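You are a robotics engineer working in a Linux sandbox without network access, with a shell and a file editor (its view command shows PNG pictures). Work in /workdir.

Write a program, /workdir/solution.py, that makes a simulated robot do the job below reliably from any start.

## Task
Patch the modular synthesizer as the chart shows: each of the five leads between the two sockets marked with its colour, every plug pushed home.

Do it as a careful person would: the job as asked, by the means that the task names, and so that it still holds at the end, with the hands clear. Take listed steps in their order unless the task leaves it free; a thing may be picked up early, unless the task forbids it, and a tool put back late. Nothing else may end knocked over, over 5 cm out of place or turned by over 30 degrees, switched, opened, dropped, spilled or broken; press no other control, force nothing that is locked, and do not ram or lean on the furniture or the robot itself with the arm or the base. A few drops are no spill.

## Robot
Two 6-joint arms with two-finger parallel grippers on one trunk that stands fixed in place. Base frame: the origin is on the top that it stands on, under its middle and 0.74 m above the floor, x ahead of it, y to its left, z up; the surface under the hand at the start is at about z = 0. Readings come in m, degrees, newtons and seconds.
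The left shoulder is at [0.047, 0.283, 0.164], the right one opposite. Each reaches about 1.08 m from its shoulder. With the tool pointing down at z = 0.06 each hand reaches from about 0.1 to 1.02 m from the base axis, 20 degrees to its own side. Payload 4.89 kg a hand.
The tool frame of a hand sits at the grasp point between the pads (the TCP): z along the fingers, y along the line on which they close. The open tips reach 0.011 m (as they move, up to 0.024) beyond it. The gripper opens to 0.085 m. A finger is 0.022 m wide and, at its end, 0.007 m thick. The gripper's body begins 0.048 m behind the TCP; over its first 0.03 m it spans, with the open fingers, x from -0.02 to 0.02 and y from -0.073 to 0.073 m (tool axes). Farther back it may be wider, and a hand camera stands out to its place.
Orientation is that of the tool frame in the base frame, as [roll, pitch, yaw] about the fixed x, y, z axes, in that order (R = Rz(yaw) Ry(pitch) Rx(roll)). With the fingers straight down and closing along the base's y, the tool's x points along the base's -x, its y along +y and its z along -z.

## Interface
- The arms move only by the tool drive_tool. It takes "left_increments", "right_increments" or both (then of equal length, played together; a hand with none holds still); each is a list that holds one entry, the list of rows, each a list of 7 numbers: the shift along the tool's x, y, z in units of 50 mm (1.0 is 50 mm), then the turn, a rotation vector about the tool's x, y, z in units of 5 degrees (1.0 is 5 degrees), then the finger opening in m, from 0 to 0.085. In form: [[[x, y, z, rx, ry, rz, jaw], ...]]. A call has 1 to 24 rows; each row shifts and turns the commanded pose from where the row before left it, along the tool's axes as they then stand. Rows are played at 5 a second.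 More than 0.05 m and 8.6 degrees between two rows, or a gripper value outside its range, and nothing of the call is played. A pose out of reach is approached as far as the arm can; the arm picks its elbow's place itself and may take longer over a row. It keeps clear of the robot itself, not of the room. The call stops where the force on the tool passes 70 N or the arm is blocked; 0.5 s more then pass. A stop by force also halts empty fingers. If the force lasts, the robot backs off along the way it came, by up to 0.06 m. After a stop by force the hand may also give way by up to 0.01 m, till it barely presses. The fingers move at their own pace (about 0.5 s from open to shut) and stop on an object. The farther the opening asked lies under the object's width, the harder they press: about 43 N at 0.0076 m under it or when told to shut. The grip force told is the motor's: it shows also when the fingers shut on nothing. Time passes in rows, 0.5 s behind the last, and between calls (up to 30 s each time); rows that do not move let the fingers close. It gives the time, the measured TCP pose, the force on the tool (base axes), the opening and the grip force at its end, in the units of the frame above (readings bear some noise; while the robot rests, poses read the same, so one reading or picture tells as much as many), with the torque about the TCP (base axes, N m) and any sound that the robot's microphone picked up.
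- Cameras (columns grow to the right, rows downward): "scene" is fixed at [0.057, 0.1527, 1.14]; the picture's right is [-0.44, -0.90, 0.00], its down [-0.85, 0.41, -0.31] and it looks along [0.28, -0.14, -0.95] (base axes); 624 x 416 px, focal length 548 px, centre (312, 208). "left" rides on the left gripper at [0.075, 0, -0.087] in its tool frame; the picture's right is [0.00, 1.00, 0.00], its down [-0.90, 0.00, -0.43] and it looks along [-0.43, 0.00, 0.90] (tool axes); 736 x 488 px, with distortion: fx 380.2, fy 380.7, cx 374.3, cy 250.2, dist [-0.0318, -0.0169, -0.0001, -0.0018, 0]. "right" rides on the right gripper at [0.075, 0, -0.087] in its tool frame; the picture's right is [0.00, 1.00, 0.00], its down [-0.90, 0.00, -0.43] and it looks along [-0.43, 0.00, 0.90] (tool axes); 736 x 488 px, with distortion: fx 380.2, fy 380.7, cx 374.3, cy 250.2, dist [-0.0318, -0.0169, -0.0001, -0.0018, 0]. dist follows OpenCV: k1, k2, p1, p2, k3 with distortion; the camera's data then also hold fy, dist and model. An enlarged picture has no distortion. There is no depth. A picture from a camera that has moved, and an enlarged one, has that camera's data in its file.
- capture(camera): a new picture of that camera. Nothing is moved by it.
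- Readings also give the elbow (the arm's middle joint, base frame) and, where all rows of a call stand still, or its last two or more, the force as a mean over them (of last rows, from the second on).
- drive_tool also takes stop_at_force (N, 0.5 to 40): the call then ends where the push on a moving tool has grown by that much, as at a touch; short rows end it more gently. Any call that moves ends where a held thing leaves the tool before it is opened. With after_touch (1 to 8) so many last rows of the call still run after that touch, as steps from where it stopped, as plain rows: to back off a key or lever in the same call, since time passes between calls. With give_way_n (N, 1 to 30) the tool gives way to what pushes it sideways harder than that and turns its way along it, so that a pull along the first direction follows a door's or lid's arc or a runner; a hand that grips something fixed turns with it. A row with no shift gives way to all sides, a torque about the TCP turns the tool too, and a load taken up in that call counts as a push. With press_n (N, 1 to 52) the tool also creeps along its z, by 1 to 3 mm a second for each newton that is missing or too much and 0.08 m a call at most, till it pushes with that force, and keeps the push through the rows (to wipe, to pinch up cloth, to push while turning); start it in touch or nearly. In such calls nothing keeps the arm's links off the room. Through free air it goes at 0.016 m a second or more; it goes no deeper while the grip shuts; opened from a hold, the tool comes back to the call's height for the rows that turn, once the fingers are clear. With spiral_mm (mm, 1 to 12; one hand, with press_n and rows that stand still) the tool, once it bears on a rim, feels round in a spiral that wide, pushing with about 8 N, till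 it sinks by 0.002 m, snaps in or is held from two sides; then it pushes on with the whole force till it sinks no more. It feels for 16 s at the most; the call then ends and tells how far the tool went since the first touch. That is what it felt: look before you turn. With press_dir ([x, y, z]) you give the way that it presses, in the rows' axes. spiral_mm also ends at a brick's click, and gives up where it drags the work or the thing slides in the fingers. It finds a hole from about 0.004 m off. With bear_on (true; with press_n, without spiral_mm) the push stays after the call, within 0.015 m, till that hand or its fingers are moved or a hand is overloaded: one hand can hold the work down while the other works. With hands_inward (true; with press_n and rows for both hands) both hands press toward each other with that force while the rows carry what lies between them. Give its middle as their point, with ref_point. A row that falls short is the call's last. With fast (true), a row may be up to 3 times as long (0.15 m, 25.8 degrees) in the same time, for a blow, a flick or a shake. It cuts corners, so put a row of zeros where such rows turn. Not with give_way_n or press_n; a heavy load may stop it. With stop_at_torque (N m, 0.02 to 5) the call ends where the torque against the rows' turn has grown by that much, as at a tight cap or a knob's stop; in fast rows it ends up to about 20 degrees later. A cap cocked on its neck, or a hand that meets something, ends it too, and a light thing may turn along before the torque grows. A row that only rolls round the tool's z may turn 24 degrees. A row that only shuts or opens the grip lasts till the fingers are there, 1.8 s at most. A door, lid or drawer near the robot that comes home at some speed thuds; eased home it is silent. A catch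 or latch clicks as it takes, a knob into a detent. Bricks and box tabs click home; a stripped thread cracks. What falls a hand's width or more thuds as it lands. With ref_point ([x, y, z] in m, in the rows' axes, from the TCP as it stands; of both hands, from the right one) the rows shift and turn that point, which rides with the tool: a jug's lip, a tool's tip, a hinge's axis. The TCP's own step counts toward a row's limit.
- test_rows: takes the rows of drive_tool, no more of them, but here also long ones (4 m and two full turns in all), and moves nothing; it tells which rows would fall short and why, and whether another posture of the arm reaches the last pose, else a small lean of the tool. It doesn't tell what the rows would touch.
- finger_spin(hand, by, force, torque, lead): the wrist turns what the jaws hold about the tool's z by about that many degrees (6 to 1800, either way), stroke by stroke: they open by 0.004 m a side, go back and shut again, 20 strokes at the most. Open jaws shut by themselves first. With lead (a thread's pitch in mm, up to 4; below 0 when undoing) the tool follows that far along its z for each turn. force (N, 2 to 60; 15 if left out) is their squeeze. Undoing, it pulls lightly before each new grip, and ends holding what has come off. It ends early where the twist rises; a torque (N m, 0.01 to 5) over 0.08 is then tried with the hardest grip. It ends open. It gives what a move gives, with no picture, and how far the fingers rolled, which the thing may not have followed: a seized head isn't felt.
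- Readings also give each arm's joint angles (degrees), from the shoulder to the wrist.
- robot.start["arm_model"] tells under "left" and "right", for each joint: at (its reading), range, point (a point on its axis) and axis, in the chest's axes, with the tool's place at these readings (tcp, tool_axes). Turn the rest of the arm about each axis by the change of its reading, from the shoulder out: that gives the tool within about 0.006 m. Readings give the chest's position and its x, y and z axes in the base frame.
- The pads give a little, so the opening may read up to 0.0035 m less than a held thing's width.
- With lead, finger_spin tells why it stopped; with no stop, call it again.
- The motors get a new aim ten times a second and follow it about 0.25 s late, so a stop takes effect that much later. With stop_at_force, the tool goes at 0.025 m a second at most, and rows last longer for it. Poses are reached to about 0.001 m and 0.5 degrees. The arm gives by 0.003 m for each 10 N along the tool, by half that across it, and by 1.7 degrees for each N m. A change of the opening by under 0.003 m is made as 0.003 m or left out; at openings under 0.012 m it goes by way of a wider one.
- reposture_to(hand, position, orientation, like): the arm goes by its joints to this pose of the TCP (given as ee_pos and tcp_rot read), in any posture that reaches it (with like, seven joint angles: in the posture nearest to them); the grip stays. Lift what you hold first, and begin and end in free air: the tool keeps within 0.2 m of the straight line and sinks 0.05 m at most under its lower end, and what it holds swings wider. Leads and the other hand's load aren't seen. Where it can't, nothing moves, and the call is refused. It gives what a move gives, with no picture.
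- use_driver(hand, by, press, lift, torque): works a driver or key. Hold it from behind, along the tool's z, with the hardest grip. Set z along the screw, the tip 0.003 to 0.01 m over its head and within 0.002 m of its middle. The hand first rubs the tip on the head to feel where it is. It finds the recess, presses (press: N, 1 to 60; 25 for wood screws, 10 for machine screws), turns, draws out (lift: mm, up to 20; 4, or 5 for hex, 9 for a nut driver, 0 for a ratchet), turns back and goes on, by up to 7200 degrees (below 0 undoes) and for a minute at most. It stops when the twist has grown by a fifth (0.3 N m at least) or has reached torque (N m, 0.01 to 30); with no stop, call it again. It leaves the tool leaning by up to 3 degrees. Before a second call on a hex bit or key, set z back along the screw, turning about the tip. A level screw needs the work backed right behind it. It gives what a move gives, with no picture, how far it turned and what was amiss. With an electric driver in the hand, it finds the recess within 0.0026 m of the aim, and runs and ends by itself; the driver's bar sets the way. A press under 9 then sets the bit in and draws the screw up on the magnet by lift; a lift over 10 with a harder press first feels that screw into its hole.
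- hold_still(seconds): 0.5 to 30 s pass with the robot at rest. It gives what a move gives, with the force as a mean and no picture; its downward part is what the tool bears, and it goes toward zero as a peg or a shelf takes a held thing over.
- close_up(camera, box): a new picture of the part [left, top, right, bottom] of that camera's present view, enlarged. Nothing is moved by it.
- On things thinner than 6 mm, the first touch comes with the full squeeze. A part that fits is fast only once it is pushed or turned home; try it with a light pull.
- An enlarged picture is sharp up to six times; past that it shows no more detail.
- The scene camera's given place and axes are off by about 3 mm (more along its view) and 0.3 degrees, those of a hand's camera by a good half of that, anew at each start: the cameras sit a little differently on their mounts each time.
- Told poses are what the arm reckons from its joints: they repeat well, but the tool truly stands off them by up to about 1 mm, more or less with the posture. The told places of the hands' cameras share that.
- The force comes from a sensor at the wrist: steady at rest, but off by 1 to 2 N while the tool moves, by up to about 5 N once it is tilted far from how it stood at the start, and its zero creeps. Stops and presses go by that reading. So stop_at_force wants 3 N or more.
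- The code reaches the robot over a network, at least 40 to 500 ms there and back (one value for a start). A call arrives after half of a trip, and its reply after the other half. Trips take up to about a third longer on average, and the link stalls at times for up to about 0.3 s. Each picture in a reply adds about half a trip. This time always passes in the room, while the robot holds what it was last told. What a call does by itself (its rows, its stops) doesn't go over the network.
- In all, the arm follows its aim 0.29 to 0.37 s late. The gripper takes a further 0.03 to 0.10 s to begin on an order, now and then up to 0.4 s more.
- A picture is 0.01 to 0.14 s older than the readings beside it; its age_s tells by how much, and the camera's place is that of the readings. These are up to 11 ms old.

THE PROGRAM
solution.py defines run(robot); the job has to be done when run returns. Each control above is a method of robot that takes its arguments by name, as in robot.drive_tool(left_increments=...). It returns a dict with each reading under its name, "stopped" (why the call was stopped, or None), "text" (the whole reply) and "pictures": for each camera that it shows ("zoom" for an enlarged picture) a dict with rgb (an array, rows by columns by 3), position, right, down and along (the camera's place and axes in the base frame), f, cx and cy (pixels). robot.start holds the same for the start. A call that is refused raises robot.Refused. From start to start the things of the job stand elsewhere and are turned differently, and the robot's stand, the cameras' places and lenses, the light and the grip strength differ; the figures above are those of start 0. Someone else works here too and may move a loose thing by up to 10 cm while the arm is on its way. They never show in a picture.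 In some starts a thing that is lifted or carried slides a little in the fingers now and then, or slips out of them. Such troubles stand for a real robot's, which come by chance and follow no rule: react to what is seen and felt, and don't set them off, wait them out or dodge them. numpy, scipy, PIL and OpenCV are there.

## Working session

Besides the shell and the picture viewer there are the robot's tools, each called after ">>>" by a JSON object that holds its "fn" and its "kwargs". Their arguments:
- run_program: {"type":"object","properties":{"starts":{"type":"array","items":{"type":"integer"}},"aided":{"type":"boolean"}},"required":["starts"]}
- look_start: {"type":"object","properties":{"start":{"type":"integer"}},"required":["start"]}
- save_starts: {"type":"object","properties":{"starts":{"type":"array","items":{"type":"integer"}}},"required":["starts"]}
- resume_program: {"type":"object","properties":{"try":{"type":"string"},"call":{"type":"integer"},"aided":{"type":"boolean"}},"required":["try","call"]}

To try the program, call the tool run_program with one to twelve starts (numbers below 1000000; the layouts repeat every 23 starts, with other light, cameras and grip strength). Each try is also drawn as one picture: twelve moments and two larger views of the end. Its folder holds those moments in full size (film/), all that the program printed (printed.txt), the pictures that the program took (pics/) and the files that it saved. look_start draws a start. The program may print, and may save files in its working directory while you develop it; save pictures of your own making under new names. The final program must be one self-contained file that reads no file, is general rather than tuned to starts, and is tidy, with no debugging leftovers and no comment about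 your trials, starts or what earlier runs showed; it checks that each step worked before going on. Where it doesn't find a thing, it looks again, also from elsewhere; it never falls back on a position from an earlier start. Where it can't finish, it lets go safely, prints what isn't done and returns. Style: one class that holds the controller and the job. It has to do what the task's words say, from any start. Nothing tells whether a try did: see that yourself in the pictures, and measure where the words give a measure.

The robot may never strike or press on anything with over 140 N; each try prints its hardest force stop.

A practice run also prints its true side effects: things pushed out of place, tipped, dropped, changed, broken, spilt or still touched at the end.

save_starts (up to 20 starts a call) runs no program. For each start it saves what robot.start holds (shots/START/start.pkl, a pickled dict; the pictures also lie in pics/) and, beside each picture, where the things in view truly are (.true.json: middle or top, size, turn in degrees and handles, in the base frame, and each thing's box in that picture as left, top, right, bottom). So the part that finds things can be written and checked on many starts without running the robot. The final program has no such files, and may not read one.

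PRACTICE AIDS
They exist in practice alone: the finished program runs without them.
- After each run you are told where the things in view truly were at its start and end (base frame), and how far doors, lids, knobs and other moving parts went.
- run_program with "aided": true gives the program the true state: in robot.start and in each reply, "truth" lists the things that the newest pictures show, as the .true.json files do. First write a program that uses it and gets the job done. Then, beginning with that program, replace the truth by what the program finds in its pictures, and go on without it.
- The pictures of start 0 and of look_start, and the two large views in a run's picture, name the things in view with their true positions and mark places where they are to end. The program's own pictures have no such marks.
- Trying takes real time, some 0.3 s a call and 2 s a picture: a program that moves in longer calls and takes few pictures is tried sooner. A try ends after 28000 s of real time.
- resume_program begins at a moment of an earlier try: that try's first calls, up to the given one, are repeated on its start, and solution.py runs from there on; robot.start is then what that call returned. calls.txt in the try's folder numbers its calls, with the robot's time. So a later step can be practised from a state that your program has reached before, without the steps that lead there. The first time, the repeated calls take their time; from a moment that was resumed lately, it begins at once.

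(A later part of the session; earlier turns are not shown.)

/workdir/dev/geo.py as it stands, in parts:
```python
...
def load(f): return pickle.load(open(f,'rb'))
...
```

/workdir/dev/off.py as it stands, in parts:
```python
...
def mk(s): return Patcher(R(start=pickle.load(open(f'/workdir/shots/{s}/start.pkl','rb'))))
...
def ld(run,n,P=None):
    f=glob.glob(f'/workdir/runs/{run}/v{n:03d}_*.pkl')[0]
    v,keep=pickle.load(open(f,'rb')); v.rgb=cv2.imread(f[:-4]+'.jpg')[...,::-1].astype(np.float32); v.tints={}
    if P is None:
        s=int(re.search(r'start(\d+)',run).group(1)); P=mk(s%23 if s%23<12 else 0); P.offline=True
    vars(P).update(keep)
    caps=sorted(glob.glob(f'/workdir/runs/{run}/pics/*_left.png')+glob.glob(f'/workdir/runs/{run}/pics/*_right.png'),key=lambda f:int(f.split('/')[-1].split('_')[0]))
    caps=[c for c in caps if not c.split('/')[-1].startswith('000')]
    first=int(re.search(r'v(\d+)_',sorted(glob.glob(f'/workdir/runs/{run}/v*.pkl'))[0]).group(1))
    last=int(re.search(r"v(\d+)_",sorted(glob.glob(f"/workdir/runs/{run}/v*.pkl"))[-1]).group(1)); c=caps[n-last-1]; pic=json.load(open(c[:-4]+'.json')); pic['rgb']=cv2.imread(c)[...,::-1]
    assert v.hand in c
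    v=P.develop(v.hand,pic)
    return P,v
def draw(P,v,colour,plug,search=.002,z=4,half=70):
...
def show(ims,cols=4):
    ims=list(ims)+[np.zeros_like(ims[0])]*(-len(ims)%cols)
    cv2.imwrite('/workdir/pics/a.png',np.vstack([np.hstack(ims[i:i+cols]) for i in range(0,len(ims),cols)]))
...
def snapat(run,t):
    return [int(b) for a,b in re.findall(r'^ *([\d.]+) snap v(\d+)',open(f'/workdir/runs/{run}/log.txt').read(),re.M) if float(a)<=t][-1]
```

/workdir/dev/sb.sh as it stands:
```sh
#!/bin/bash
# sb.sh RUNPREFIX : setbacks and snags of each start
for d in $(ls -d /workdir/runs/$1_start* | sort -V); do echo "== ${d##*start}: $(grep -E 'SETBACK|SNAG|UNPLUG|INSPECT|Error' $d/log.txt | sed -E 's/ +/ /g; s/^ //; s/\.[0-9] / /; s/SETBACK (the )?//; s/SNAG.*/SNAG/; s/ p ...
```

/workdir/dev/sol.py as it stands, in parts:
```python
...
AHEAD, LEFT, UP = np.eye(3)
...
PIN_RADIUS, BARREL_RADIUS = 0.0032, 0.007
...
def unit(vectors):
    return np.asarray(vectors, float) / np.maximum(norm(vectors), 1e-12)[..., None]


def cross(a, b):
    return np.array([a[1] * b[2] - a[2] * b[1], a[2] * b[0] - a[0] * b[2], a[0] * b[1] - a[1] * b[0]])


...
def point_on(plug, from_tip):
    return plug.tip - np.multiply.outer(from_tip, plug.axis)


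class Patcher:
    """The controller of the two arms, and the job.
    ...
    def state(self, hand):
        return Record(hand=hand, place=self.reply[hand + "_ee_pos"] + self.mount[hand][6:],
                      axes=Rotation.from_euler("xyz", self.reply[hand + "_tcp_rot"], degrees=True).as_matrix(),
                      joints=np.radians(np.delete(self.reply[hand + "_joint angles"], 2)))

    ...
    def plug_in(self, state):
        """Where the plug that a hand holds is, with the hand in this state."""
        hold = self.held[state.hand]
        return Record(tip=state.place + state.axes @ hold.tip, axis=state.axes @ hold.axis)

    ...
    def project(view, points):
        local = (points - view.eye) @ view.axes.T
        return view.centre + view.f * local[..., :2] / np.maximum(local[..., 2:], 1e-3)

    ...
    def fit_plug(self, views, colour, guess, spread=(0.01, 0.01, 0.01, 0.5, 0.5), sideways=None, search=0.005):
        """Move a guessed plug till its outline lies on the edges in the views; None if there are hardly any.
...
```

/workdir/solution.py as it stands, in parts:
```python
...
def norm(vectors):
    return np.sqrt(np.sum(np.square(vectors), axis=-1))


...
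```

>>> {"fn": "run_program", "kwargs": {"starts": [0,1,2,3,4,5,6,7,8,9,10,11]}}

```text
start 0: the program ran to its end; ended at 2113 s after 907 calls; force stops 0; side effects: none; picture: runs/017_start0/film.png
truly, at the start (base frame, m): red patch lead middle [0.225, 0.267, 0.003]; red patch plug middle [0.186, 0.143, 0.007], turned 26.0 degrees; red patch plug middle [0.233, 0.137, 0.007], turned 161.0 degrees; yellow patch lead middle [0.315, 0.361, 0.003]; yellow patch plug middle [0.268, 0.241, 0.007], turned 8.0 degrees; yellow patch plug middle [0.314, 0.232, 0.007], turned 162.0 degrees; blue patch lead middle [0.194, -0.329, 0.003]; blue patch plug middle [0.123, -0.22, 0.007], turned 12.0 degrees; blue patch plug middle [0.168, -0.201, 0.007], turned -140.0 degrees; green patch lead middle [0.563, 0.398, 0.003]; green patch plug middle [0.487, 0.293, 0.007], turned 104.0 degrees; green patch plug middle [0.531, 0.273, 0.007], turned 121.0 degrees; purple patch lead middle [0.431, -0.383, 0.003]; purple patch plug middle [0.401, -0.257, 0.007], turned -20.0 degrees; purple patch plug middle [0.449, -0.254, 0.007], turned -14.0 degrees; patch chart middle [0.625, -0.022, 0.133], turned -90.0 degrees
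truly, at the end (base frame, m): red patch lead middle [0.427, 0.12, 0.17]; red patch plug middle [0.387, 0.133, 0.066], turned -107.0 degrees; red patch plug middle [0.387, 0.059, 0.066], turned -3.0 degrees; yellow patch lead middle [0.381, 0.029, 0.108]; yellow patch plug middle [0.387, -0.089, 0.066], turned -92.0 degrees; yellow patch plug middle [0.337, 0.133, 0.066], turned -145.0 degrees; blue patch lead middle [0.393, 0.062, 0.106]; blue patch plug middle [0.337, 0.059, 0.066], turned -144.0 degrees; blue patch plug middle [0.387, -0.015, 0.066], turned 87.0 degrees; green patch lead middle [0.327, -0.164, 0.076]; green patch plug middle [0.288, -0.017, 0.087], turned -12.0 degrees; green patch plug middle [0.354, -0.231, 0.01], turned -114.0 degrees; purple patch lead middle [0.37, -0.179, 0.098]; purple patch plug middle [0.337, -0.163, 0.066], turned 86.0 degrees; purple patch plug middle [0.337, -0.089, 0.066], turned -7.0 degrees
8

start 1: the program ran to its end; ended at 2958 s after 1257 calls; force stops 0; side effects: none; picture: runs/017_start1/film.png
truly, at the start (base frame, m): yellow patch lead middle [0.446, 0.399, 0.006]; yellow patch plug middle [0.364, 0.302, 0.007], turned -25.0 degrees; yellow patch plug middle [0.403, 0.274, 0.007], turned -46.0 degrees; blue patch lead middle [0.241, -0.35, 0.003]; blue patch plug middle [0.187, -0.232, 0.007], turned 4.0 degrees; blue patch plug middle [0.233, -0.22, 0.007], turned -148.0 degrees; green patch lead middle [0.479, 0.393, 0.005]; green patch plug middle [0.512, 0.267, 0.007], turned -157.0 degrees; green patch plug middle [0.563, 0.292, 0.007], turned -152.0 degrees; purple patch lead middle [0.449, -0.444, 0.003]; purple patch plug middle [0.359, -0.35, 0.007], turned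 11.0 degrees; purple patch plug middle [0.399, -0.324, 0.007], turned 16.0 degrees; patch chart middle [0.624, -0.019, 0.133], turned -92.0 degrees
truly, at the end (base frame, m): red patch lead middle [0.346, 0.143, 0.108]; red patch plug middle [0.387, 0.059, 0.066], turned -157.0 degrees; red patch plug middle [0.387, 0.133, 0.066], turned -102.0 degrees; yellow patch lead middle [0.396, 0.024, 0.136]; yellow patch plug middle [0.337, 0.133, 0.066], turned -74.0 degrees; yellow patch plug middle [0.387, -0.089, 0.066], turned -35.0 degrees; blue patch lead middle [0.382, -0.122, 0.081]; blue patch plug middle [0.39, -0.226, 0.034], turned 85.0 degrees; blue patch plug middle [0.387, -0.015, 0.066], turned 83.0 degrees; green patch lead middle [0.32, -0.131, 0.115]; green patch plug middle [0.387, -0.163, 0.066], turned 123.0 degrees; green patch plug middle [0.287, -0.015, 0.066], turned -77.0 degrees; purple patch lead middle [0.334, -0.188, 0.098]; purple patch plug middle [0.337, -0.089, 0.066], turned -153.0 degrees; purple patch plug middle [0.337, -0.163, 0.066], turned 122.0 degrees
9

start 2: the program ran to its end; ended at 1661 s after 724 calls; force stops 0; side effects: none; picture: runs/017_start2/film.png
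truly, at the start (base frame, m): yellow patch lead middle [0.405, 0.419, 0.003]; yellow patch plug middle [0.371, 0.294, 0.007], turned 15.0 degrees; yellow patch plug middle [0.419, 0.29, 0.007], turned 168.0 degrees; blue patch lead middle [0.233, -0.415, 0.003]; blue patch plug middle [0.211, -0.287, 0.007], turned -141.0 degrees; green patch lead middle [0.553, 0.382, 0.003]; green patch plug middle [0.526, 0.255, 0.007], turned 127.0 degrees; green patch plug middle [0.574, 0.254, 0.007], turned 145.0 degrees; purple patch lead middle [0.523, -0.445, 0.003]; purple patch plug middle [0.432, -0.352, 0.007], turned 11.0 degrees; purple patch plug middle [0.472, -0.325, 0.007], turned 16.0 degrees; patch chart middle [0.628, -0.029, 0.133], turned -87.0 degrees
truly, at the end (base frame, m): red patch lead middle [0.439, 0.135, 0.102]; red patch plug middle [0.387, 0.133, 0.066], turned -111.0 degrees; red patch plug middle [0.387, 0.059, 0.066], turned -7.0 degrees; yellow patch lead middle [0.401, 0.034, 0.133]; yellow patch plug middle [0.387, -0.089, 0.066], turned -165.0 degrees; yellow patch plug middle [0.337, 0.133, 0.066], turned -154.0 degrees; blue patch lead middle [0.399, 0.071, 0.138]; blue patch plug middle [0.337, 0.059, 0.066], turned -124.0 degrees; blue patch plug middle [0.387, -0.015, 0.066], turned -46.0 degrees; green patch lead middle [0.347, -0.124, 0.114]; green patch plug middle [0.287, -0.015, 0.066], turned -149.0 degrees; green patch plug middle [0.387, -0.163, 0.066], turned -76.0 degrees; purple patch lead middle [0.375, -0.171, 0.094]; purple patch plug middle [0.337, -0.163, 0.066], turned 91.0 degrees; purple patch plug middle [0.337, -0.089, 0.066], turned -8.0 degrees
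10

start 3: the program ran to its end; ended at 1527 s after 644 calls; force stops 0; side effects: none; picture: runs/017_start3/film.png
truly, at the start (base frame, m): red patch lead middle [0.171, 0.248, 0.003]; yellow patch lead middle [0.39, 0.399, 0.003]; yellow patch plug middle [0.355, 0.274, 0.007], turned 14.0 degrees; yellow patch plug middle [0.403, 0.27, 0.007], turned 168.0 degrees; blue patch lead middle [0.221, -0.422, 0.003]; blue patch plug middle [0.248, -0.295, 0.007], turned -32.0 degrees; blue patch plug middle [0.292, -0.313, 0.007], turned 175.0 degrees; green patch lead middle [0.485, 0.354, 0.003]; green patch plug middle [0.453, 0.229, 0.007], turned 125.0 degrees; green patch plug middle [0.5, 0.226, 0.007], turned 142.0 degrees; purple patch lead middle [0.47, -0.394, 0.003]; purple patch plug middle [0.409, -0.279, 0.007], turned -5.0 degrees; purple patch plug middle [0.455, -0.265, 0.007], turned 0.0 degrees; patch chart middle [0.634, 0.104, 0.133], turned -90.0 degrees
truly, at the end (base frame, m): red patch lead middle [0.344, 0.14, 0.096]; red patch plug middle [0.387, 0.059, 0.066], turned 174.0 degrees; red patch plug middle [0.387, 0.133, 0.066], turned -84.0 degrees; yellow patch lead middle [0.378, 0.024, 0.129]; yellow patch plug middle [0.387, -0.089, 0.066], turned 132.0 degrees; yellow patch plug middle [0.337, 0.133, 0.066], turned -121.0 degrees; blue patch lead middle [0.406, 0.065, 0.142]; blue patch plug middle [0.337, 0.059, 0.066], turned -113.0 degrees; blue patch plug middle [0.387, -0.015, 0.066], turned -72.0 degrees; green patch lead middle [0.31, -0.114, 0.151]; green patch plug middle [0.287, -0.015, 0.066], turned 25.0 degrees; green patch plug middle [0.387, -0.163, 0.066], turned 81.0 degrees; purple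 patch lead middle [0.376, -0.175, 0.103]; purple patch plug middle [0.337, -0.163, 0.066], turned 86.0 degrees; purple patch plug middle [0.337, -0.089, 0.066], turned -1.0 degrees
10

start 4: the program ran to its end; ended at 1426 s after 601 calls; force stops 0; side effects: none; picture: runs/017_start4/film.png
truly, at the start (base frame, m): red patch lead middle [0.237, 0.316, 0.003]; red patch plug middle [0.192, 0.194, 0.007], turned 23.0 degrees; red patch plug middle [0.239, 0.186, 0.007], turned 158.0 degrees; yellow patch lead middle [0.345, 0.398, 0.003]; yellow patch plug middle [0.352, 0.269, 0.007], turned 33.0 degrees; yellow patch plug middle [0.398, 0.28, 0.007], turned -174.0 degrees; blue patch plug middle [0.328, -0.333, 0.007], turned -166.0 degrees; green patch lead middle [0.588, 0.391, 0.003]; green patch plug middle [0.522, 0.28, 0.007], turned 108.0 degrees; green patch plug middle [0.567, 0.263, 0.007], turned 126.0 degrees; purple patch lead middle [0.447, -0.443, 0.003]; purple patch plug middle [0.382, -0.331, 0.007], turned -3.0 degrees; purple patch plug middle [0.427, -0.315, 0.007], turned 2.0 degrees; patch chart middle [0.615, -0.044, 0.133], turned -89.0 degrees
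truly, at the end (base frame, m): red patch lead middle [0.441, 0.134, 0.108]; red patch plug middle [0.387, 0.133, 0.066], turned -113.0 degrees; red patch plug middle [0.387, 0.059, 0.066], turned -7.0 degrees; yellow patch lead middle [0.365, 0.001, 0.118]; yellow patch plug middle [0.337, 0.133, 0.066], turned 81.0 degrees; yellow patch plug middle [0.387, -0.089, 0.066], turned 68.0 degrees; blue patch lead middle [0.4, 0.074, 0.129]; blue patch plug middle [0.337, 0.059, 0.066], turned -130.0 degrees; blue patch plug middle [0.387, -0.015, 0.066], turned -125.0 degrees; green patch lead middle [0.314, -0.136, 0.105]; green patch plug middle [0.387, -0.163, 0.066], turned 127.0 degrees; green patch plug middle [0.287, -0.015, 0.066], turned -135.0 degrees; purple patch lead middle [0.338, -0.188, 0.097]; purple patch plug middle [0.337, -0.089, 0.066], turned -156.0 degrees; purple patch plug middle [0.337, -0.163, 0.066], turned 129.0 degrees
10

start 5: the program ran to its end; ended at 1413 s after 636 calls; force stops 0; side effects: none; picture: runs/017_start5/film.png
truly, at the start (base frame, m): red patch lead middle [0.224, 0.353, 0.003]; red patch plug middle [0.133, 0.26, 0.007], turned -1.0 degrees; red patch plug middle [0.173, 0.234, 0.007], turned 134.0 degrees; yellow patch lead middle [0.396, 0.376, 0.003]; yellow patch plug middle [0.306, 0.281, 0.007], turned -14.0 degrees; yellow patch plug middle [0.348, 0.257, 0.007], turned 136.0 degrees; blue patch lead middle [0.21, -0.298, 0.003]; blue patch plug middle [0.117, -0.207, 0.007], turned 25.0 degrees; blue patch plug middle [0.157, -0.18, 0.007], turned -127.0 degrees; green patch lead middle [0.488, 0.386, 0.003]; green patch plug middle [0.45, 0.264, 0.007], turned 39.0 degrees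; green patch plug middle [0.497, 0.255, 0.007], turned 141.0 degrees; purple patch lead middle [0.396, -0.424, 0.003]; purple patch plug middle [0.336, -0.309, 0.007], turned -6.0 degrees; purple patch plug middle [0.382, -0.295, 0.007], turned 0.0 degrees; patch chart middle [0.543, -0.015, 0.133], turned -93.0 degrees
truly, at the end (base frame, m): red patch lead middle [0.398, 0.099, 0.089]; red patch plug middle [0.337, 0.133, 0.066], turned 47.0 degrees; red patch plug middle [0.337, 0.059, 0.066], turned -122.0 degrees; yellow patch lead middle [0.356, 0.033, 0.125]; yellow patch plug middle [0.337, -0.089, 0.066], turned -178.0 degrees; yellow patch plug middle [0.287, 0.133, 0.066], turned -142.0 degrees; blue patch lead middle [0.353, 0.069, 0.129]; blue patch plug middle [0.287, 0.059, 0.066], turned -120.0 degrees; blue patch plug middle [0.337, -0.015, 0.066], turned -112.0 degrees; green patch lead middle [0.265, -0.132, 0.114]; green patch plug middle [0.337, -0.163, 0.066], turned 129.0 degrees; green patch plug middle [0.237, -0.015, 0.066], turned -114.0 degrees; purple patch lead middle [0.32, -0.175, 0.094]; purple patch plug middle [0.287, -0.089, 0.066], turned -164.0 degrees; purple patch plug middle [0.287, -0.163, 0.066], turned 132.0 degrees
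10

start 6: the program ran to its end; ended at 1566 s after 633 calls; force stops 0; side effects: none; picture: runs/017_start6/film.png
truly, at the start (base frame, m): red patch lead middle [0.21, 0.294, 0.003]; red patch plug middle [0.15, 0.179, 0.007], turned 16.0 degrees; red patch plug middle [0.195, 0.165, 0.007], turned 151.0 degrees; yellow patch lead middle [0.367, 0.405, 0.004]; yellow patch plug middle [0.339, 0.273, 0.007], turned 100.0 degrees; yellow patch plug middle [0.382, 0.284, 0.007], turned -88.0 degrees; blue patch lead middle [0.253, -0.301, 0.003]; blue patch plug middle [0.168, -0.202, 0.007], turned 20.0 degrees; blue patch plug middle [0.21, -0.178, 0.007], turned -132.0 degrees; green patch lead middle [0.437, 0.366, 0.005]; green patch plug middle [0.425, 0.244, 0.007], turned -177.0 degrees; green patch plug middle [0.473, 0.235, 0.007], turned 7.0 degrees; purple patch lead middle [0.344, -0.434, 0.003]; purple patch plug middle [0.323, -0.306, 0.007], turned -27.0 degrees; purple patch plug middle [0.371, -0.307, 0.007], turned -20.0 degrees; patch chart middle [0.624, 0.066, 0.133], turned -90.0 degrees
truly, at the end (base frame, m): red patch lead middle [0.377, 0.157, 0.097]; red patch plug middle [0.387, 0.059, 0.066], turned 170.0 degrees; red patch plug middle [0.387, 0.133, 0.066], turned -112.0 degrees; yellow patch lead middle [0.336, 0.013, 0.129]; yellow patch plug middle [0.387, -0.089, 0.066], turned 129.0 degrees; yellow patch plug middle [0.337, 0.133, 0.066], turned -120.0 degrees; blue patch lead middle [0.41, 0.059, 0.109]; blue patch plug middle [0.337, 0.059, 0.066], turned -117.0 degrees; blue patch plug middle [0.387, -0.015, 0.066], turned -118.0 degrees; green patch lead middle [0.316, -0.11, 0.159];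 green patch plug middle [0.287, -0.015, 0.066], turned 9.0 degrees; green patch plug middle [0.387, -0.163, 0.066], turned 87.0 degrees; purple patch lead middle [0.355, -0.119, 0.101]; purple patch plug middle [0.337, -0.089, 0.066], turned 171.0 degrees; purple patch plug middle [0.337, -0.163, 0.066], turned 113.0 degrees
10

start 7: the program ran to its end; ended at 2569 s after 1057 calls; force stops 0; side effects: none; picture: runs/017_start7/film.png
truly, at the start (base frame, m): red patch lead middle [0.189, 0.272, 0.003]; red patch plug middle [0.154, 0.147, 0.007], turned 28.0 degrees; red patch plug middle [0.202, 0.142, 0.007], turned 163.0 degrees; yellow patch lead middle [0.353, 0.39, 0.003]; blue patch lead middle [0.223, -0.383, 0.003]; blue patch plug middle [0.132, -0.291, 0.007], turned 24.0 degrees; blue patch plug middle [0.172, -0.264, 0.007], turned -128.0 degrees; green patch lead middle [0.518, 0.35, 0.003]; green patch plug middle [0.456, 0.237, 0.007], turned 110.0 degrees; green patch plug middle [0.501, 0.222, 0.007], turned 128.0 degrees; purple patch lead middle [0.48, -0.38, 0.003]; purple patch plug middle [0.519, -0.256, 0.007], turned -51.0 degrees; purple patch plug middle [0.561, -0.279, 0.007], turned -46.0 degrees; patch chart middle [0.64, 0.059, 0.133], turned -90.0 degrees
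truly, at the end (base frame, m): red patch lead middle [0.363, 0.211, 0.049]; red patch plug middle [0.387, 0.133, 0.066], turned -38.0 degrees; red patch plug middle [0.396, 0.218, 0.007], turned -17.0 degrees; yellow patch lead middle [0.325, -0.002, 0.116]; yellow patch plug middle [0.387, -0.089, 0.066], turned 123.0 degrees; yellow patch plug middle [0.337, 0.133, 0.066], turned -160.0 degrees; blue patch lead middle [0.347, 0.038, 0.125]; blue patch plug middle [0.387, -0.015, 0.066], turned 174.0 degrees; blue patch plug middle [0.337, 0.059, 0.066], turned -159.0 degrees; green patch lead middle [0.31, -0.113, 0.149]; green patch plug middle [0.387, -0.163, 0.066], turned 72.0 degrees; purple patch lead middle [0.378, -0.175, 0.102]; purple patch plug middle [0.337, -0.163, 0.066], turned 98.0 degrees; purple patch plug middle [0.337, -0.089, 0.066], turned -11.0 degrees
9

start 8: the program ran to its end; ended at 1610 s after 690 calls; force stops 0; side effects: none; picture: runs/017_start8/film.png
truly, at the start (base frame, m): red patch lead middle [0.235, 0.349, 0.003]; red patch plug middle [0.233, 0.219, 0.007], turned 43.0 degrees; red patch plug middle [0.281, 0.227, 0.007], turned 178.0 degrees; yellow patch lead middle [0.341, 0.415, 0.003]; yellow patch plug middle [0.333, 0.286, 0.007], turned 26.0 degrees; yellow patch plug middle [0.381, 0.292, 0.007], turned -180.0 degrees; blue patch lead middle [0.305, -0.466, 0.005]; blue patch plug middle [0.272, -0.341, 0.007], turned -176.0 degrees; blue patch plug middle [0.332, -0.335, 0.007], turned -180.0 degrees; green patch lead middle [0.56, 0.379, 0.003]; green patch plug middle [0.486, 0.272, 0.007], turned 105.0 degrees; green patch plug middle [0.53, 0.253, 0.007], turned 122.0 degrees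; purple patch lead middle [0.36, -0.406, 0.003]; purple patch plug middle [0.393, -0.286, 0.007], turned 157.0 degrees; purple patch plug middle [0.444, -0.299, 0.007], turned -54.0 degrees; patch chart middle [0.613, -0.028, 0.133], turned -91.0 degrees
truly, at the end (base frame, m): red patch lead middle [0.449, 0.095, 0.091]; red patch plug middle [0.387, 0.133, 0.066], turned 36.0 degrees; red patch plug middle [0.387, 0.059, 0.066], turned -139.0 degrees; yellow patch lead middle [0.402, 0.032, 0.128]; yellow patch plug middle [0.387, -0.089, 0.066], turned -180.0 degrees; yellow patch plug middle [0.337, 0.133, 0.066], turned -144.0 degrees; blue patch lead middle [0.403, 0.07, 0.126]; blue patch plug middle [0.337, 0.059, 0.066], turned -127.0 degrees; blue patch plug middle [0.387, -0.015, 0.066], turned -51.0 degrees; green patch lead middle [0.301, -0.117, 0.1]; green patch plug middle [0.287, -0.015, 0.066], turned -168.0 degrees; green patch plug middle [0.387, -0.163, 0.066], turned 8.0 degrees; purple patch lead middle [0.379, -0.17, 0.095]; purple patch plug middle [0.337, -0.163, 0.066], turned 106.0 degrees; purple patch plug middle [0.337, -0.089, 0.066], turned -14.0 degrees
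10

start 9: the program ran to its end; ended at 1479 s after 610 calls; force stops 0; side effects: none; picture: runs/017_start9/film.png
truly, at the start (base frame, m): red patch lead middle [0.331, 0.402, 0.004]; red patch plug middle [0.245, 0.304, 0.007], turned 150.0 degrees; red patch plug middle [0.287, 0.279, 0.007], turned 148.0 degrees; yellow patch lead middle [0.346, 0.41, 0.006]; yellow patch plug middle [0.352, 0.281, 0.007], turned -90.0 degrees; yellow patch plug middle [0.401, 0.291, 0.007], turned 35.0 degrees; blue patch lead middle [0.201, -0.361, 0.003]; blue patch plug middle [0.163, -0.236, 0.007], turned -3.0 degrees; blue patch plug middle [0.21, -0.231, 0.007], turned -156.0 degrees; green patch lead middle [0.516, 0.387, 0.003]; green patch plug middle [0.482, 0.262, 0.007], turned 124.0 degrees; green patch plug middle [0.53, 0.258, 0.007], turned 141.0 degrees; purple patch lead middle [0.306, -0.437, 0.003]; purple patch plug middle [0.329, -0.31, 0.007], turned -44.0 degrees; purple patch plug middle [0.374, -0.327, 0.007], turned -39.0 degrees; patch chart middle [0.634, -0.059, 0.133], turned -90.0 degrees
truly, at the end (base frame, m): red patch lead middle [0.45, 0.097, 0.094]; red patch plug middle [0.387, 0.133, 0.066], turned 36.0 degrees; red patch plug middle [0.387, 0.059, 0.066], turned -150.0 degrees; yellow patch lead middle [0.414, 0.046, 0.119]; yellow patch plug middle [0.387, -0.089, 0.066], turned -166.0 degrees; yellow patch plug middle [0.337, 0.133, 0.066], turned 32.0 degrees; blue patch lead middle [0.404, 0.069, 0.12]; blue patch plug middle [0.337, 0.059, 0.066], turned -122.0 degrees; blue patch plug middle [0.387, -0.015, 0.066], turned -99.0 degrees; green patch lead middle [0.334, -0.096, 0.162]; green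 patch plug middle [0.287, -0.015, 0.066], turned 18.0 degrees; green patch plug middle [0.387, -0.163, 0.066], turned 80.0 degrees; purple patch lead middle [0.318, -0.185, 0.096]; purple patch plug middle [0.337, -0.089, 0.066], turned 129.0 degrees; purple patch plug middle [0.337, -0.163, 0.066], turned 110.0 degrees
10

start 10: the program ran to its end; ended at 1565 s after 657 calls; force stops 0; side effects: none; picture: runs/017_start10/film.png
truly, at the start (base frame, m): yellow patch lead middle [0.345, 0.409, 0.003]; yellow patch plug middle [0.269, 0.304, 0.007], turned -7.0 degrees; yellow patch plug middle [0.312, 0.284, 0.007], turned 147.0 degrees; blue patch lead middle [0.224, -0.457, 0.003]; blue patch plug middle [0.23, -0.327, 0.007], turned -23.0 degrees; blue patch plug middle [0.277, -0.338, 0.007], turned -176.0 degrees; green patch lead middle [0.551, 0.349, 0.003]; green patch plug middle [0.503, 0.228, 0.007], turned 117.0 degrees; green patch plug middle [0.55, 0.219, 0.007], turned 135.0 degrees; purple patch lead middle [0.437, -0.415, 0.003]; purple patch plug middle [0.34, -0.327, 0.007], turned 15.0 degrees; purple patch plug middle [0.379, -0.298, 0.007], turned 20.0 degrees; patch chart middle [0.574, -0.056, 0.133], turned -91.0 degrees
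truly, at the end (base frame, m): red patch lead middle [0.288, 0.092, 0.098]; red patch plug middle [0.337, 0.133, 0.066], turned 25.0 degrees; red patch plug middle [0.337, 0.059, 0.066], turned -132.0 degrees; yellow patch lead middle [0.346, 0.031, 0.14]; yellow patch plug middle [0.337, -0.089, 0.066], turned -125.0 degrees; yellow patch plug middle [0.287, 0.133, 0.066], turned -153.0 degrees; blue patch lead middle [0.354, 0.07, 0.123]; blue patch plug middle [0.287, 0.059, 0.066], turned -120.0 degrees; blue patch plug middle [0.337, -0.015, 0.066], turned -63.0 degrees; green patch lead middle [0.268, -0.132, 0.105]; green patch plug middle [0.337, -0.163, 0.066], turned 124.0 degrees; green patch plug middle [0.237, -0.015, 0.066], turned -92.0 degrees; purple patch lead middle [0.326, -0.169, 0.084]; purple patch plug middle [0.287, -0.089, 0.066], turned -148.0 degrees; purple patch plug middle [0.287, -0.163, 0.066], turned 132.0 degrees
10

start 11: the program ran to its end; ended at 1420 s after 602 calls; force stops 0; side effects: none; picture: runs/017_start11/film.png
truly, at the start (base frame, m): red patch lead middle [0.264, 0.417, 0.003]; red patch plug middle [0.246, 0.288, 0.007], turned 36.0 degrees; yellow patch lead middle [0.342, 0.478, 0.003]; yellow patch plug middle [0.332, 0.349, 0.007], turned 26.0 degrees; yellow patch plug middle [0.379, 0.354, 0.007], turned 179.0 degrees; blue patch lead middle [0.259, -0.393, 0.003]; blue patch plug middle [0.27, -0.263, 0.007], turned -26.0 degrees; blue patch plug middle [0.316, -0.276, 0.007], turned -178.0 degrees; green patch lead middle [0.534, 0.468, 0.003]; green patch plug middle [0.447, 0.371, 0.007], turned 97.0 degrees; green patch plug middle [0.488, 0.346, 0.007], turned 115.0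 degrees; purple patch lead middle [0.36, -0.377, 0.003]; purple patch plug middle [0.395, -0.252, 0.007], turned -51.0 degrees; purple patch plug middle [0.438, -0.273, 0.007], turned -44.0 degrees; patch chart middle [0.622, 0.041, 0.133], turned -90.0 degrees
truly, at the end (base frame, m): red patch lead middle [0.388, 0.207, 0.097]; red patch plug middle [0.387, 0.109, 0.066], turned 154.0 degrees; red patch plug middle [0.387, 0.183, 0.066], turned -142.0 degrees; yellow patch lead middle [0.352, 0.069, 0.12]; yellow patch plug middle [0.387, -0.039, 0.066], turned 130.0 degrees; yellow patch plug middle [0.337, 0.183, 0.066], turned -123.0 degrees; blue patch lead middle [0.391, 0.126, 0.141]; blue patch plug middle [0.337, 0.109, 0.066], turned -122.0 degrees; blue patch plug middle [0.387, 0.035, 0.066], turned -88.0 degrees; green patch lead middle [0.306, -0.081, 0.101]; green patch plug middle [0.287, 0.035, 0.066], turned 20.0 degrees; green patch plug middle [0.387, -0.113, 0.066], turned 78.0 degrees; purple patch lead middle [0.373, -0.128, 0.101]; purple patch plug middle [0.337, -0.113, 0.066], turned 91.0 degrees; purple patch plug middle [0.337, -0.039, 0.066], turned -8.0 degrees
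10
```

```bash
cd /workdir; cp solution.py dev/solution_017.py; cp -r src dev/src_017; dev/sb.sh 017 22; cat /tmp/b_old.txt /tmp/b_new.txt; cat > /tmp/t4.py <<'E'
import pickle,numpy as np
o=[r for r in pickle.load(open('/tmp/bench_old.pkl','rb')) if r[-1]]; n=[r for r in pickle.load(open('/tmp/bench.pkl','rb')) if r[-1]]
def has(L,r): return any(x[:3]==r[:3] and np.linalg.norm(x[3]-r[3])<6 for x in L)
print(len(o),len(n))
for nm,A,B in (('lost',o,n),('new',n,o)):
    for r in A:
        if not has(B,r) and r[3][2]<400: print(nm,r[0][4:],r[1],r[2],r[3].round(),r[4].round(1),np.round(r[5:9],2))
E
python3 /tmp/t4.py | head -40
```

```text
== 0: 580 SNAG;582 resist;583 SNAG;646 green gone;659 UNPLUG green 2;697 SNAG;701 resist;706 SNAG;709 resist;720 SNAG;721 resist;725 SNAG;727 resist;730 SNAG;733 resist;814 no green plug can be gripped;1154 an arm fell short of its aim;1171 an arm fell short of its aim;1186 an arm fell short of its aim;1497 blue plug did not go home;1966 no green plug can be gripped;1986 no green plug can be gripped;
== 1: 997 yellow plug did not go home;1324 SNAG;1325 resist;1326 SNAG;1393 blue gone;1403 UNPLUG blue 9;1533 UNPLUG blue 9;1953 yellow plug did not go home;2131 SNAG;2361 INSPECT [] {9: 0.00} 10;2361 UNPLUG blue 9;2458 blue plug did not go home;2614 blue plug did not go home;2655 UNPLUG blue 7;2667 SNAG;2670 resist;2691 blue gone;2741 blue gone;2749 UNPLUG blue 7;2768 SNAG;2770 resist;2819 blue gone;
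== 2: 463 green plug did not go home;679 no free way;1649 INSPECT [] {} 10;
== 3: 729 UNPLUG red 10;1518 INSPECT [] {} 10;
== 4: 1418 INSPECT [] {} 10;
== 5: 1046 an arm fell short of its aim;1061 an arm fell short of its aim;1078 an arm fell short of its aim;1402 INSPECT [] {} 10;
== 6: 1558 INSPECT [] {} 10;
== 7: 753 red plug did not go home;1045 red plug did not go home;1078 UNPLUG red 10;1206 red gone;1235 red gone;1700 blue plug did not go home;1760 fingers did not close on the blue pin;1814 blue plug was not seen in the left hand;2022 blue gone;2050 blue gone;2064 UNPLUG blue 9;2192 blue gone;2344 red gone;2373 red gone;2386 UNPLUG red 12;2525 red gone;2557 red gone;
== 8: 447 green plug did not go home;753 SNAG;1600 INSPECT [] {} 10;
== 9: 1470 INSPECT [] {} 10;
== 10: 842 an arm fell short of its aim;856 an arm fell short of its aim;872 an arm fell short of its aim;1555 INSPECT [1] {} 10;
== 11: 1414 INSPECT [] {} 10;
113 pairs; time 3.0853300305594384 19.942211866378784
113 pairs; time 2.3645598719605303 12.227343559265137
351 358
lost start2 100 green [287. -16.  72.] [ 0.1 -0.3 -1. ] [ 0.99  0.81  0.74 13.  ]
new start2 42 green [ 387. -164.   78.] [-0.1  0.1 -1. ] [ 1.1  0.6  0.8 11. ]
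new start2 79 yellow [ 438. -130.   58.] [ 0.7  0.2 -0.7] [0.72 0.22 1.   9.  ]
new start2 131 yellow [386. -87.  76.] [-0.3  1.  -0.1] [ 0.99  0.71  0.8  11.  ]
new start2 133 purple [338. -90.  81.] [-0.  0. -1.] [ 1.07  0.68  0.65 10.  ]
new start2 136 blue [338.  56.  75.] [ 0.  -0.2 -1. ] [0.99 0.51 0.91 9.  ]
new start2 138 blue [339.  64.  83.] [ 0.1  0.5 -0.9] [ 1.04  0.73  0.89 17.  ]
new start5 84 yellow [ 312. -247.    4.] [-0.9 -0.4  0. ] [ 1.13  0.59  0.71 14.  ]
new start5 110 red [337.  57.  73.] [-0.  -0.1 -1. ] [ 1.2  0.7  1.  16. ]
```

```bash
cd /workdir && for s in 0 1 2 7 8; do awk -v s=$s '/ hold /{h=$0} /INSERT/{i=$0} /pushed/{p=p "|" $0} /INSERT/{p=""} /did not go home/{print s, i; print h; print p}' runs/017_start$s/log.txt; done | sed -E 's/ +/ /g; s/array//g; s/np.float64//g' | cut -c1-260
```

```text
0 1442.4 INSERT right blue 7 [386.66 -15.4 59.78] [0. 1. 0.]
1446.4 hold (0.86, 18, ([0.55, 0.72, 0. ]), ([ 0.01, 0. , -0. ]))
|1453.7 pushed 0:1 0:8 0:16 0:22 42.800|1466.1 pushed 0:1 0:8 2:10 9:2 9:9 10:14 10:20 43.000|1474.2 pushed 0:2 0:9 0:16 0:23 42.500|1482.0 pushed 0:2 0:9 0:16 0:23 42.700|1489.8 pushed 0:2 0:9 0:17 0:23 42.900
1 949.8 INSERT right yellow 4 [386.21 -88.92 60.54] [-0.17 -0.98 0. ]
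 953.7 hold (0.70, 11, ([ 0.51, -0.13, -0.37]), ([ 0.01, -0. , -0. ]))
| 960.6 pushed 0:2 0:8 0:16 0:25 41.900| 968.3 pushed 7:2 8:5 8:14 9:20 41.800| 976.1 pushed -0:2 -0:10 -0:18 -0:26 41.300| 982.6 pushed 0:3 0:10 0:18 41.500| 989.4 pushed -0:2 -0:10 -0:18 42.200
1 1915.0 INSERT left yellow 11 [336.23 132.26 60.54] [0.77 0.64 0. ]
1918.9 hold (1.0, 11, ([-0.03, -0.14, 0.13]), ([ 0.01, -0. , -0. ]))
|1925.7 pushed 1:2 1:9 1:17 1:24 41.900|1943.7 pushed 6:2 10:1 11:5 13:10 16:9 18:11 19:17 20:21 21:26 25:20 27:25 28:32 28:40 42.100
1 2405.5 INSERT left blue 9 [336.29 58.48 60.54] [ 0.87 -0.5 0. ]
2409.5 hold (0.77, 13, ([ 1.1 , -0.69, 4.35]), ([-0. , -0.01, 0. ]))
|2416.2 pushed 6:4 6:9 6:15 7:20 41.700|2424.9 pushed -3:3 -3:10 -3:16 -3:23 42.000|2432.6 pushed -3:1 -3:8 -3:14 -3:18 42.300|2441.7 pushed 3:1 3:8 3:15 4:22 41.700|2450.5 pushed -3:2 -3:9 -3:15 -3:22 41.400
1 2564.3 INSERT right blue 9 [336.29 58.48 60.54] [ 0.87 -0.5 0. ]
2568.3 hold (0.5, 7, ([ 0.06, -0.01, -0.78]), ([ 0., 0., -0.]))
|2575.1 pushed -2:0 -2:7 -2:15 -2:21 41.800|2583.6 pushed -2:2 -2:8 -2:15 -2:22 42.100|2591.1 pushed 6:3 6:11 6:18 6:25 41.200|2598.8 pushed -2:2 -2:9 -2:16 -2:23 41.600|2606.4 pushed -2:2 -2:8 -2:16 -2:22 41.100
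2 413.4 INSERT right green 2 [ 387.08 -163.23 60.69] [ 0.64 -0.77 0. ]
 417.4 hold (0.8, 11, ([0.19, 0.26, 0.48]), ([ 0. , 0.01, -0. ]))
| 424.0 pushed 1:2 0:9 0:17 1:24 43.300| 432.7 pushed 6:2 9:2 9:8 10:16 10:23 43.700| 440.6 pushed 0:3 0:10 0:18 0:25 42.400| 448.4 pushed 0:2 0:10 0:18 0:25 42.900| 456.0 pushed 1:2 1:10 1:17 1:25 43.200
7 702.2 INSERT left red 12 [387.11 132.98 60.17] [0.64 0.77 0. ]
 706.2 hold (0.93, 14, ([0.75, 0.36, 0.62]), ([ 0.01, -0. , -0. ]))
| 713.3 pushed 0:1 0:8 0:16 0:23 35.700| 721.6 pushed 6:2 8:6 9:14 9:21 35.600| 729.8 pushed -0:1 -0:8 -0:16 -0:23 35.400| 737.6 pushed -0:1 -0:8 -0:16 0:24 36.000| 745.7 pushed 0:2 0:9 0:17 0:22 36.100
7 1012.9 INSERT right red 12 [387.11 132.98 60.17] [ 0.26 -0.97 0. ]
1016.8 hold (0.64, 10, ([ 0.09, -0.19, -0.31]), ([ 0., 0., -0.]))
|1036.1 pushed 7:1 9:3 10:7 14:5 15:8 17:12 18:17 19:22 24:16 25:21 25:27 25:34 27:36 29:39 35.700
7 1647.4 INSERT left blue 9 [336.99 58.98 60.17] [0.17 0.98 0. ]
1651.4 hold (0.64, 10, ([0.65, 0.23, 0.02]), ([ 0.01, 0. , -0. ]))
|1658.6 pushed -0:1 -0:9 -0:17 -0:25 35.500|1666.6 pushed -0:2 -0:10 -0:18 -0:25 36.200|1674.5 pushed -0:2 -0:10 -0:18 -0:25 35.600|1683.8 pushed 1:-0 3:2 6:6 6:14 6:22 35.300|1692.4 pushed -0:2 -0:9 -0:17 -0:25 35.500
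8 407.3 INSERT right green 1 [ 386.34 -161.36 60.73] [ 0.64 -0.77 0. ]
 411.3 hold (0.87, 13, ([-0.09, 0.19, 0.1 ]), ([ 0., 0., -0.]))
| 418.6 pushed 1:1 1:9 1:16 1:23 42.400| 438.4 pushed 7:1 9:1 11:4 13:8 16:6 18:9 20:14 20:19 24:16 27:18 27:23 28:28 28:36 30:39 42.800
```

```bash
cd /workdir && cat > /tmp/t5.py <<'E'
from off import *
sol.Patcher.log=lambda *a:None
ims=[]
for s,t,i in ((0,1447,7),(1,954,4),(1,1919,11),(1,2410,9),(1,2569,9),(2,418,2),(7,707,12),(7,1017,12),(7,1652,9),(8,412,1)):
    run=f'017_start{s}'; P,v=ld(run,snapat(run,t)); st=P.state(v.hand)
    im=draw(P,v,P.held[v.hand].colour,P.plug_in(st),z=2,half=80)
    c=P.project(v,point_on(P.plug_in(st),.04)); o=np.round(c-80)
    cv2.drawMarker(im,tuple(int(x) for x in (P.project(v,P.sockets[i])-o)*2+.5),(0,0,255),cv2.MARKER_TILTED_CROSS,8)
    cv2.putText(im,f'{s} {t}',(5,15),0,.5,(255,0,255),1); ims.append(im)
show(ims,5)
E
dev/py /tmp/t5.py; head -c 600 runs/017_start0/calls.txt
```

```text
1 3.8 s drive_tool
2 6.6 s drive_tool
3 6.8 s capture
4 10.9 s drive_tool
5 11.0 s capture
6 14.9 s drive_tool
7 15.1 s capture
8 19.0 s drive_tool
9 19.2 s capture
10 23.3 s drive_tool
11 23.4 s capture
12 27.6 s drive_tool
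13 31.6 s drive_tool
14 31.7 s capture
15 35.9 s drive_tool
16 36.1 s capture
17 40.0 s drive_tool
18 40.1 s capture
19 44.1 s drive_tool
20 44.2 s capture
21 48.3 s drive_tool
22 48.5 s capture
23 55.1 s drive_tool
24 55.3 s capture
25 57.3 s drive_tool
26 57.6 s capture
27 65.1 s drive_tool
28 66.0 s drive_tool
29 71.8 s drive_tool
30 72.7 s drive_tool
31 72.9 s capture
```

View /workdir/pics/a.png

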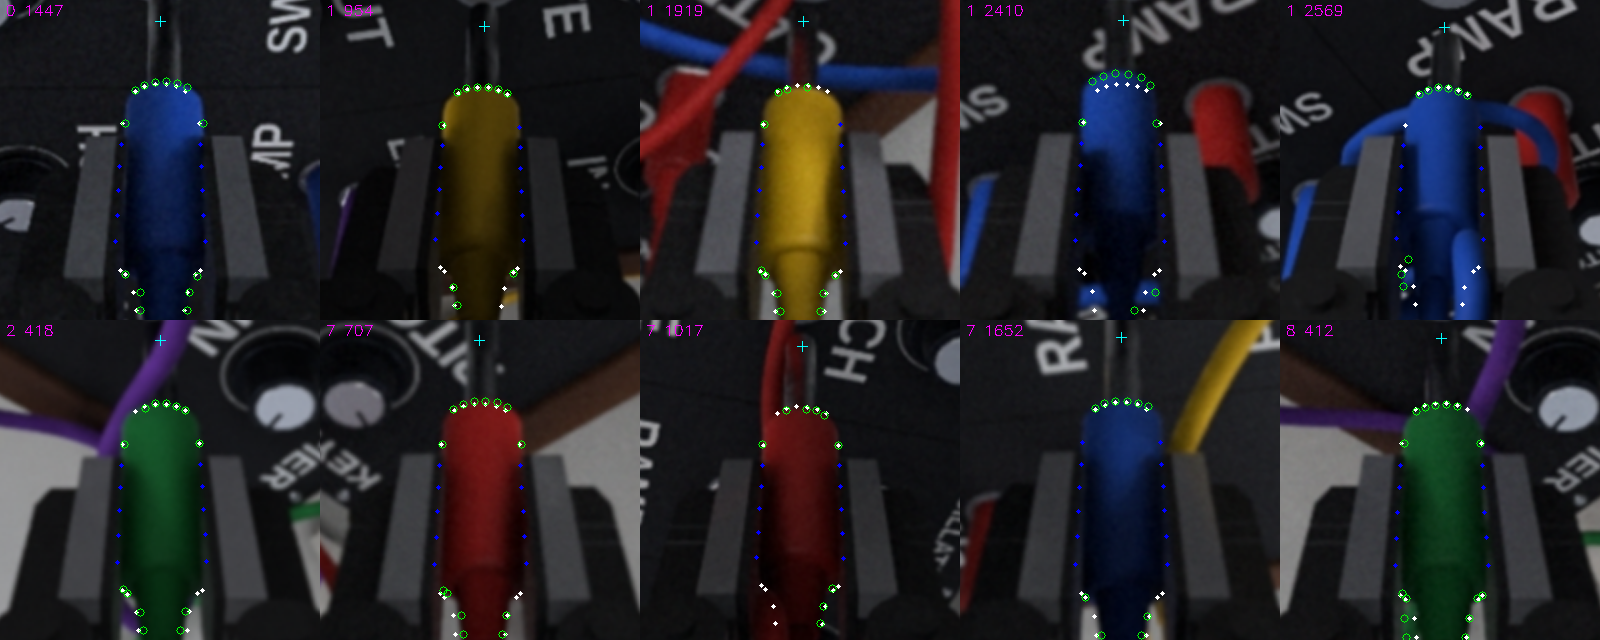

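```bash
cd /workdir && cat > /tmp/t6.py <<'E'
from off import *
sol.Patcher.log=lambda *a:None
import os
rows=[]
for run in sorted(os.listdir('/workdir/runs')):
    if run[:3] not in('015','017'): continue
    L=open(f'/workdir/runs/{run}/log.txt').read().splitlines()
    for k,l in enumerate(L):
        if ' INSERT ' in l:
            blk=[]
            for m in L[k+1:k+40]:
                if ' INSERT ' in m or 'SETBACK' in m or 'PICK' in m: break
                blk.append(m)
            snaps=[int(x) for m in blk for x in re.findall(r'snap v(\d+)',m)]
            pushes=[m for m in blk if 'pushed' in m]
            if not snaps or not pushes: continue
            rows.append((run,l,snaps,pushes))
def work(r):
    run,l,snaps,pushes=r
    f=glob.glob(f'/workdir/runs/{run}/v{snaps[0]:03d}_*.pkl')[0]
    v,keep=pickle.load(open(f,'rb')); P=PP; vars(P).update(keep)
    v.rgb=cv2.imread(f[:-4]+'.jpg')[...,::-1].astype(np.float32); v.tints={}
    st=P.state(v.hand); hold=P.held[v.hand]; pl=P.plug_in(st)
    near=unit((v.eye-pl.tip)-pl.axis*((v.eye-pl.tip)@pl.axis)); side=cross(pl.axis,near)
    S=np.arange(-0.015,0.075,0.00025); W=np.arange(-.009,.009,.00025)
    pts=pl.tip-S[:,None,None]*pl.axis+BARREL_RADIUS*near+W[None,:,None]*side
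    px=P.project(v,pts).astype(np.float32)
    im=cv2.remap(v.rgb,px[...,0],px[...,1],cv2.INTER_CUBIC)
    idx=int(l.split()[4]); after=None
    if len(snaps)>1:
        v2,k2=pickle.load(open(glob.glob(f'/workdir/runs/{run}/v{snaps[1]:03d}_*.pkl')[0],'rb')); vars(P).update(k2); s2=P.state(v.hand)
        trail=P.trails.get(idx)
        if trail is not None:
            d=s2.place+s2.axes@hold.tip-P.sockets[idx]; after=(d@trail*1000,d@cross(UP,trail)*1000)
    return dict(run=run,t=float(l.split()[0]),hand=v.hand,colour=hold.colour,first=sum(i in keep['filled'] for i in P.patch[hold.colour])==0,im=im,pushes=pushes,after=after,tip=hold.tip,axis=hold.axis,idx=idx)
PP=mk(0)
R_=[work(r) for r in rows]
pickle.dump(R_,open('/tmp/holds.pkl','wb'))
for name,sel in (('hit',[r for r in R_ if len(r['pushes'])==1]),('miss',[r for r in R_ if len(r['pushes'])>1])):
    a=np.array([r['after'] for r in sel if r['after']])
    print(name,len(sel),'first',sum(r['first'] for r in sel),'left',sum(r['hand']=='left' for r in sel),'after',a.mean(0).round(2),a.std(0).round(2),'tip',(np.mean([r['tip'] for r in sel],0)*1000).round(1),'ax',np.mean([r['axis'] for r in sel],0).round(3))
miss=[r for r in R_ if len(r['pushes'])>1][:13]; hit=[r for r in R_ if len(r['pushes'])==1][::14][:11]
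out=[]
for r in miss+hit:
    im=np.clip(255*(np.clip(r['im'],0,255)/200)**.6,0,255).astype(np.uint8)[...,::-1].copy()
    for s in (28,60): im[int((s+15)*4),:10]=255; im[int((s+15)*4),-10:]=255
    cv2.putText(im,'M' if len(r['pushes'])>1 else 'h',(2,14),0,.5,(255,0,255),1); out.append(im)
cv2.imwrite('/workdir/pics/a.png',np.hstack(out))
E
dev/py /tmp/t6.py
```

```text
hit 184 first 89 left 84 after [ 0.57 -0.07] [1.25 1.45] tip [13.9  0.  64.2] ax [0.26 0.   0.97]
miss 32 first 24 left 15 after [ 2.7  -0.32] [1.02 1.85] tip [13.9  0.  64.1] ax [0.26 0.   0.97]
```

View /workdir/pics/a.png

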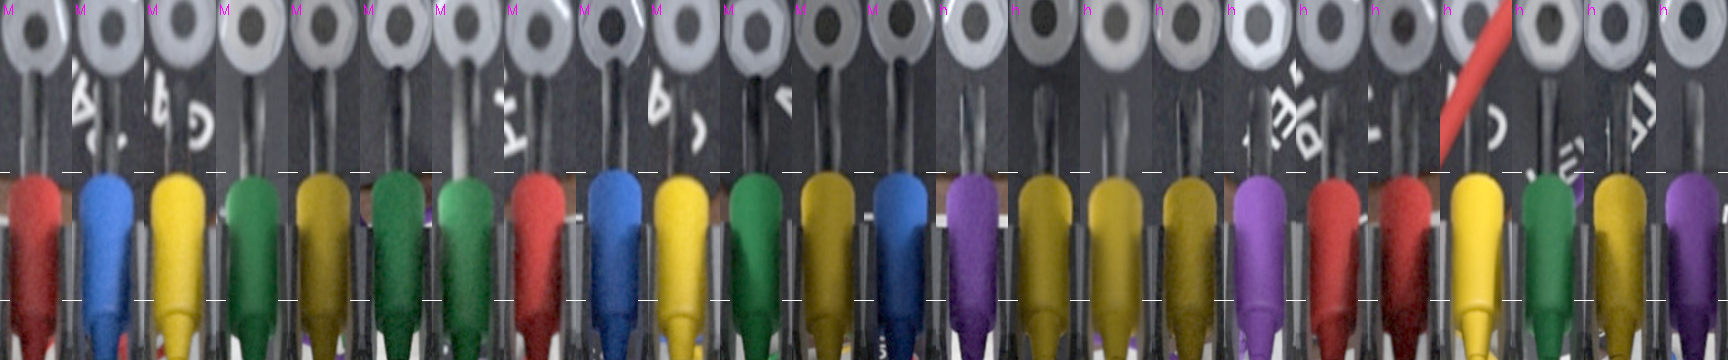

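```bash
cd /workdir && cat > /tmp/t7.py <<'E'
from off import *
sol.Patcher.log=lambda *a:None
R_=pickle.load(open('/tmp/holds.pkl','rb'))
import multiprocessing as mp
def work(r):
    P,v=ld(r['run'],snapat(r['run'],r['t']+5.5)); st=P.state(v.hand); hold=P.held[v.hand]; out=[]
    for pr in ((.004,.0005,.001,.01,.03),(.002,.0005,.002,.01,.12)):
        f=P.fit_plug([v],hold.colour,P.plug_in(st),pr,st.axes[:,1],search=.003)
        if not f: out+= [np.nan]*4; continue
        d=(f.tip-P.plug_in(st).tip); xx=st.axes@np.array([np.cos(.26),0,-np.sin(.26)])
        out+=[d@xx*1000,-d[2]*1000,(f.axis-P.plug_in(st).axis)@xx,f.support]
    return out
with mp.Pool(2) as p: F=np.array(p.map(work,R_))
pickle.dump(F,open('/tmp/holdfit.pkl','wb'))
m=np.array([len(r['pushes'])>1 for r in R_]); A=np.array([r['after'][0] if r['after'] else np.nan for r in R_])
print('hit ',np.nanmean(F[~m],0).round(3),np.nanstd(F[~m],0).round(3)); print('miss',np.nanmean(F[m],0).round(3),np.nanstd(F[m],0).round(3))
ok=~np.isnan(A)&~np.isnan(F[:,4]); print(np.corrcoef(A[ok],F[ok,4])[0,1])
for run in ('015','017'):
  for first in (True,False):
    s=np.array([r['run'][:3]==run and r['first']==first for r in R_]); print(run,first,s.sum(),m[s].sum(),np.nanmean(A[s]).round(2),np.nanmean(F[s,6]).round(3))
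E
dev/py /tmp/t7.py
```

```text
hit  [ 0.03 -0.21  0.   13.12  1.23 -0.01  0.04 13.27] [0.19 0.59 0.   2.1  1.27 0.46 0.03 2.19]
miss [ 0.19  0.24  0.01 12.88  2.12  0.03  0.05 13.09] [0.27 1.07 0.01 2.77 1.65 0.71 0.05 2.47]
0.17407092832414858
015 True 41 4 1.35 0.036
015 False 39 1 0.1 0.046
017 True 72 20 1.48 0.038
017 False 64 7 0.09 0.049
```

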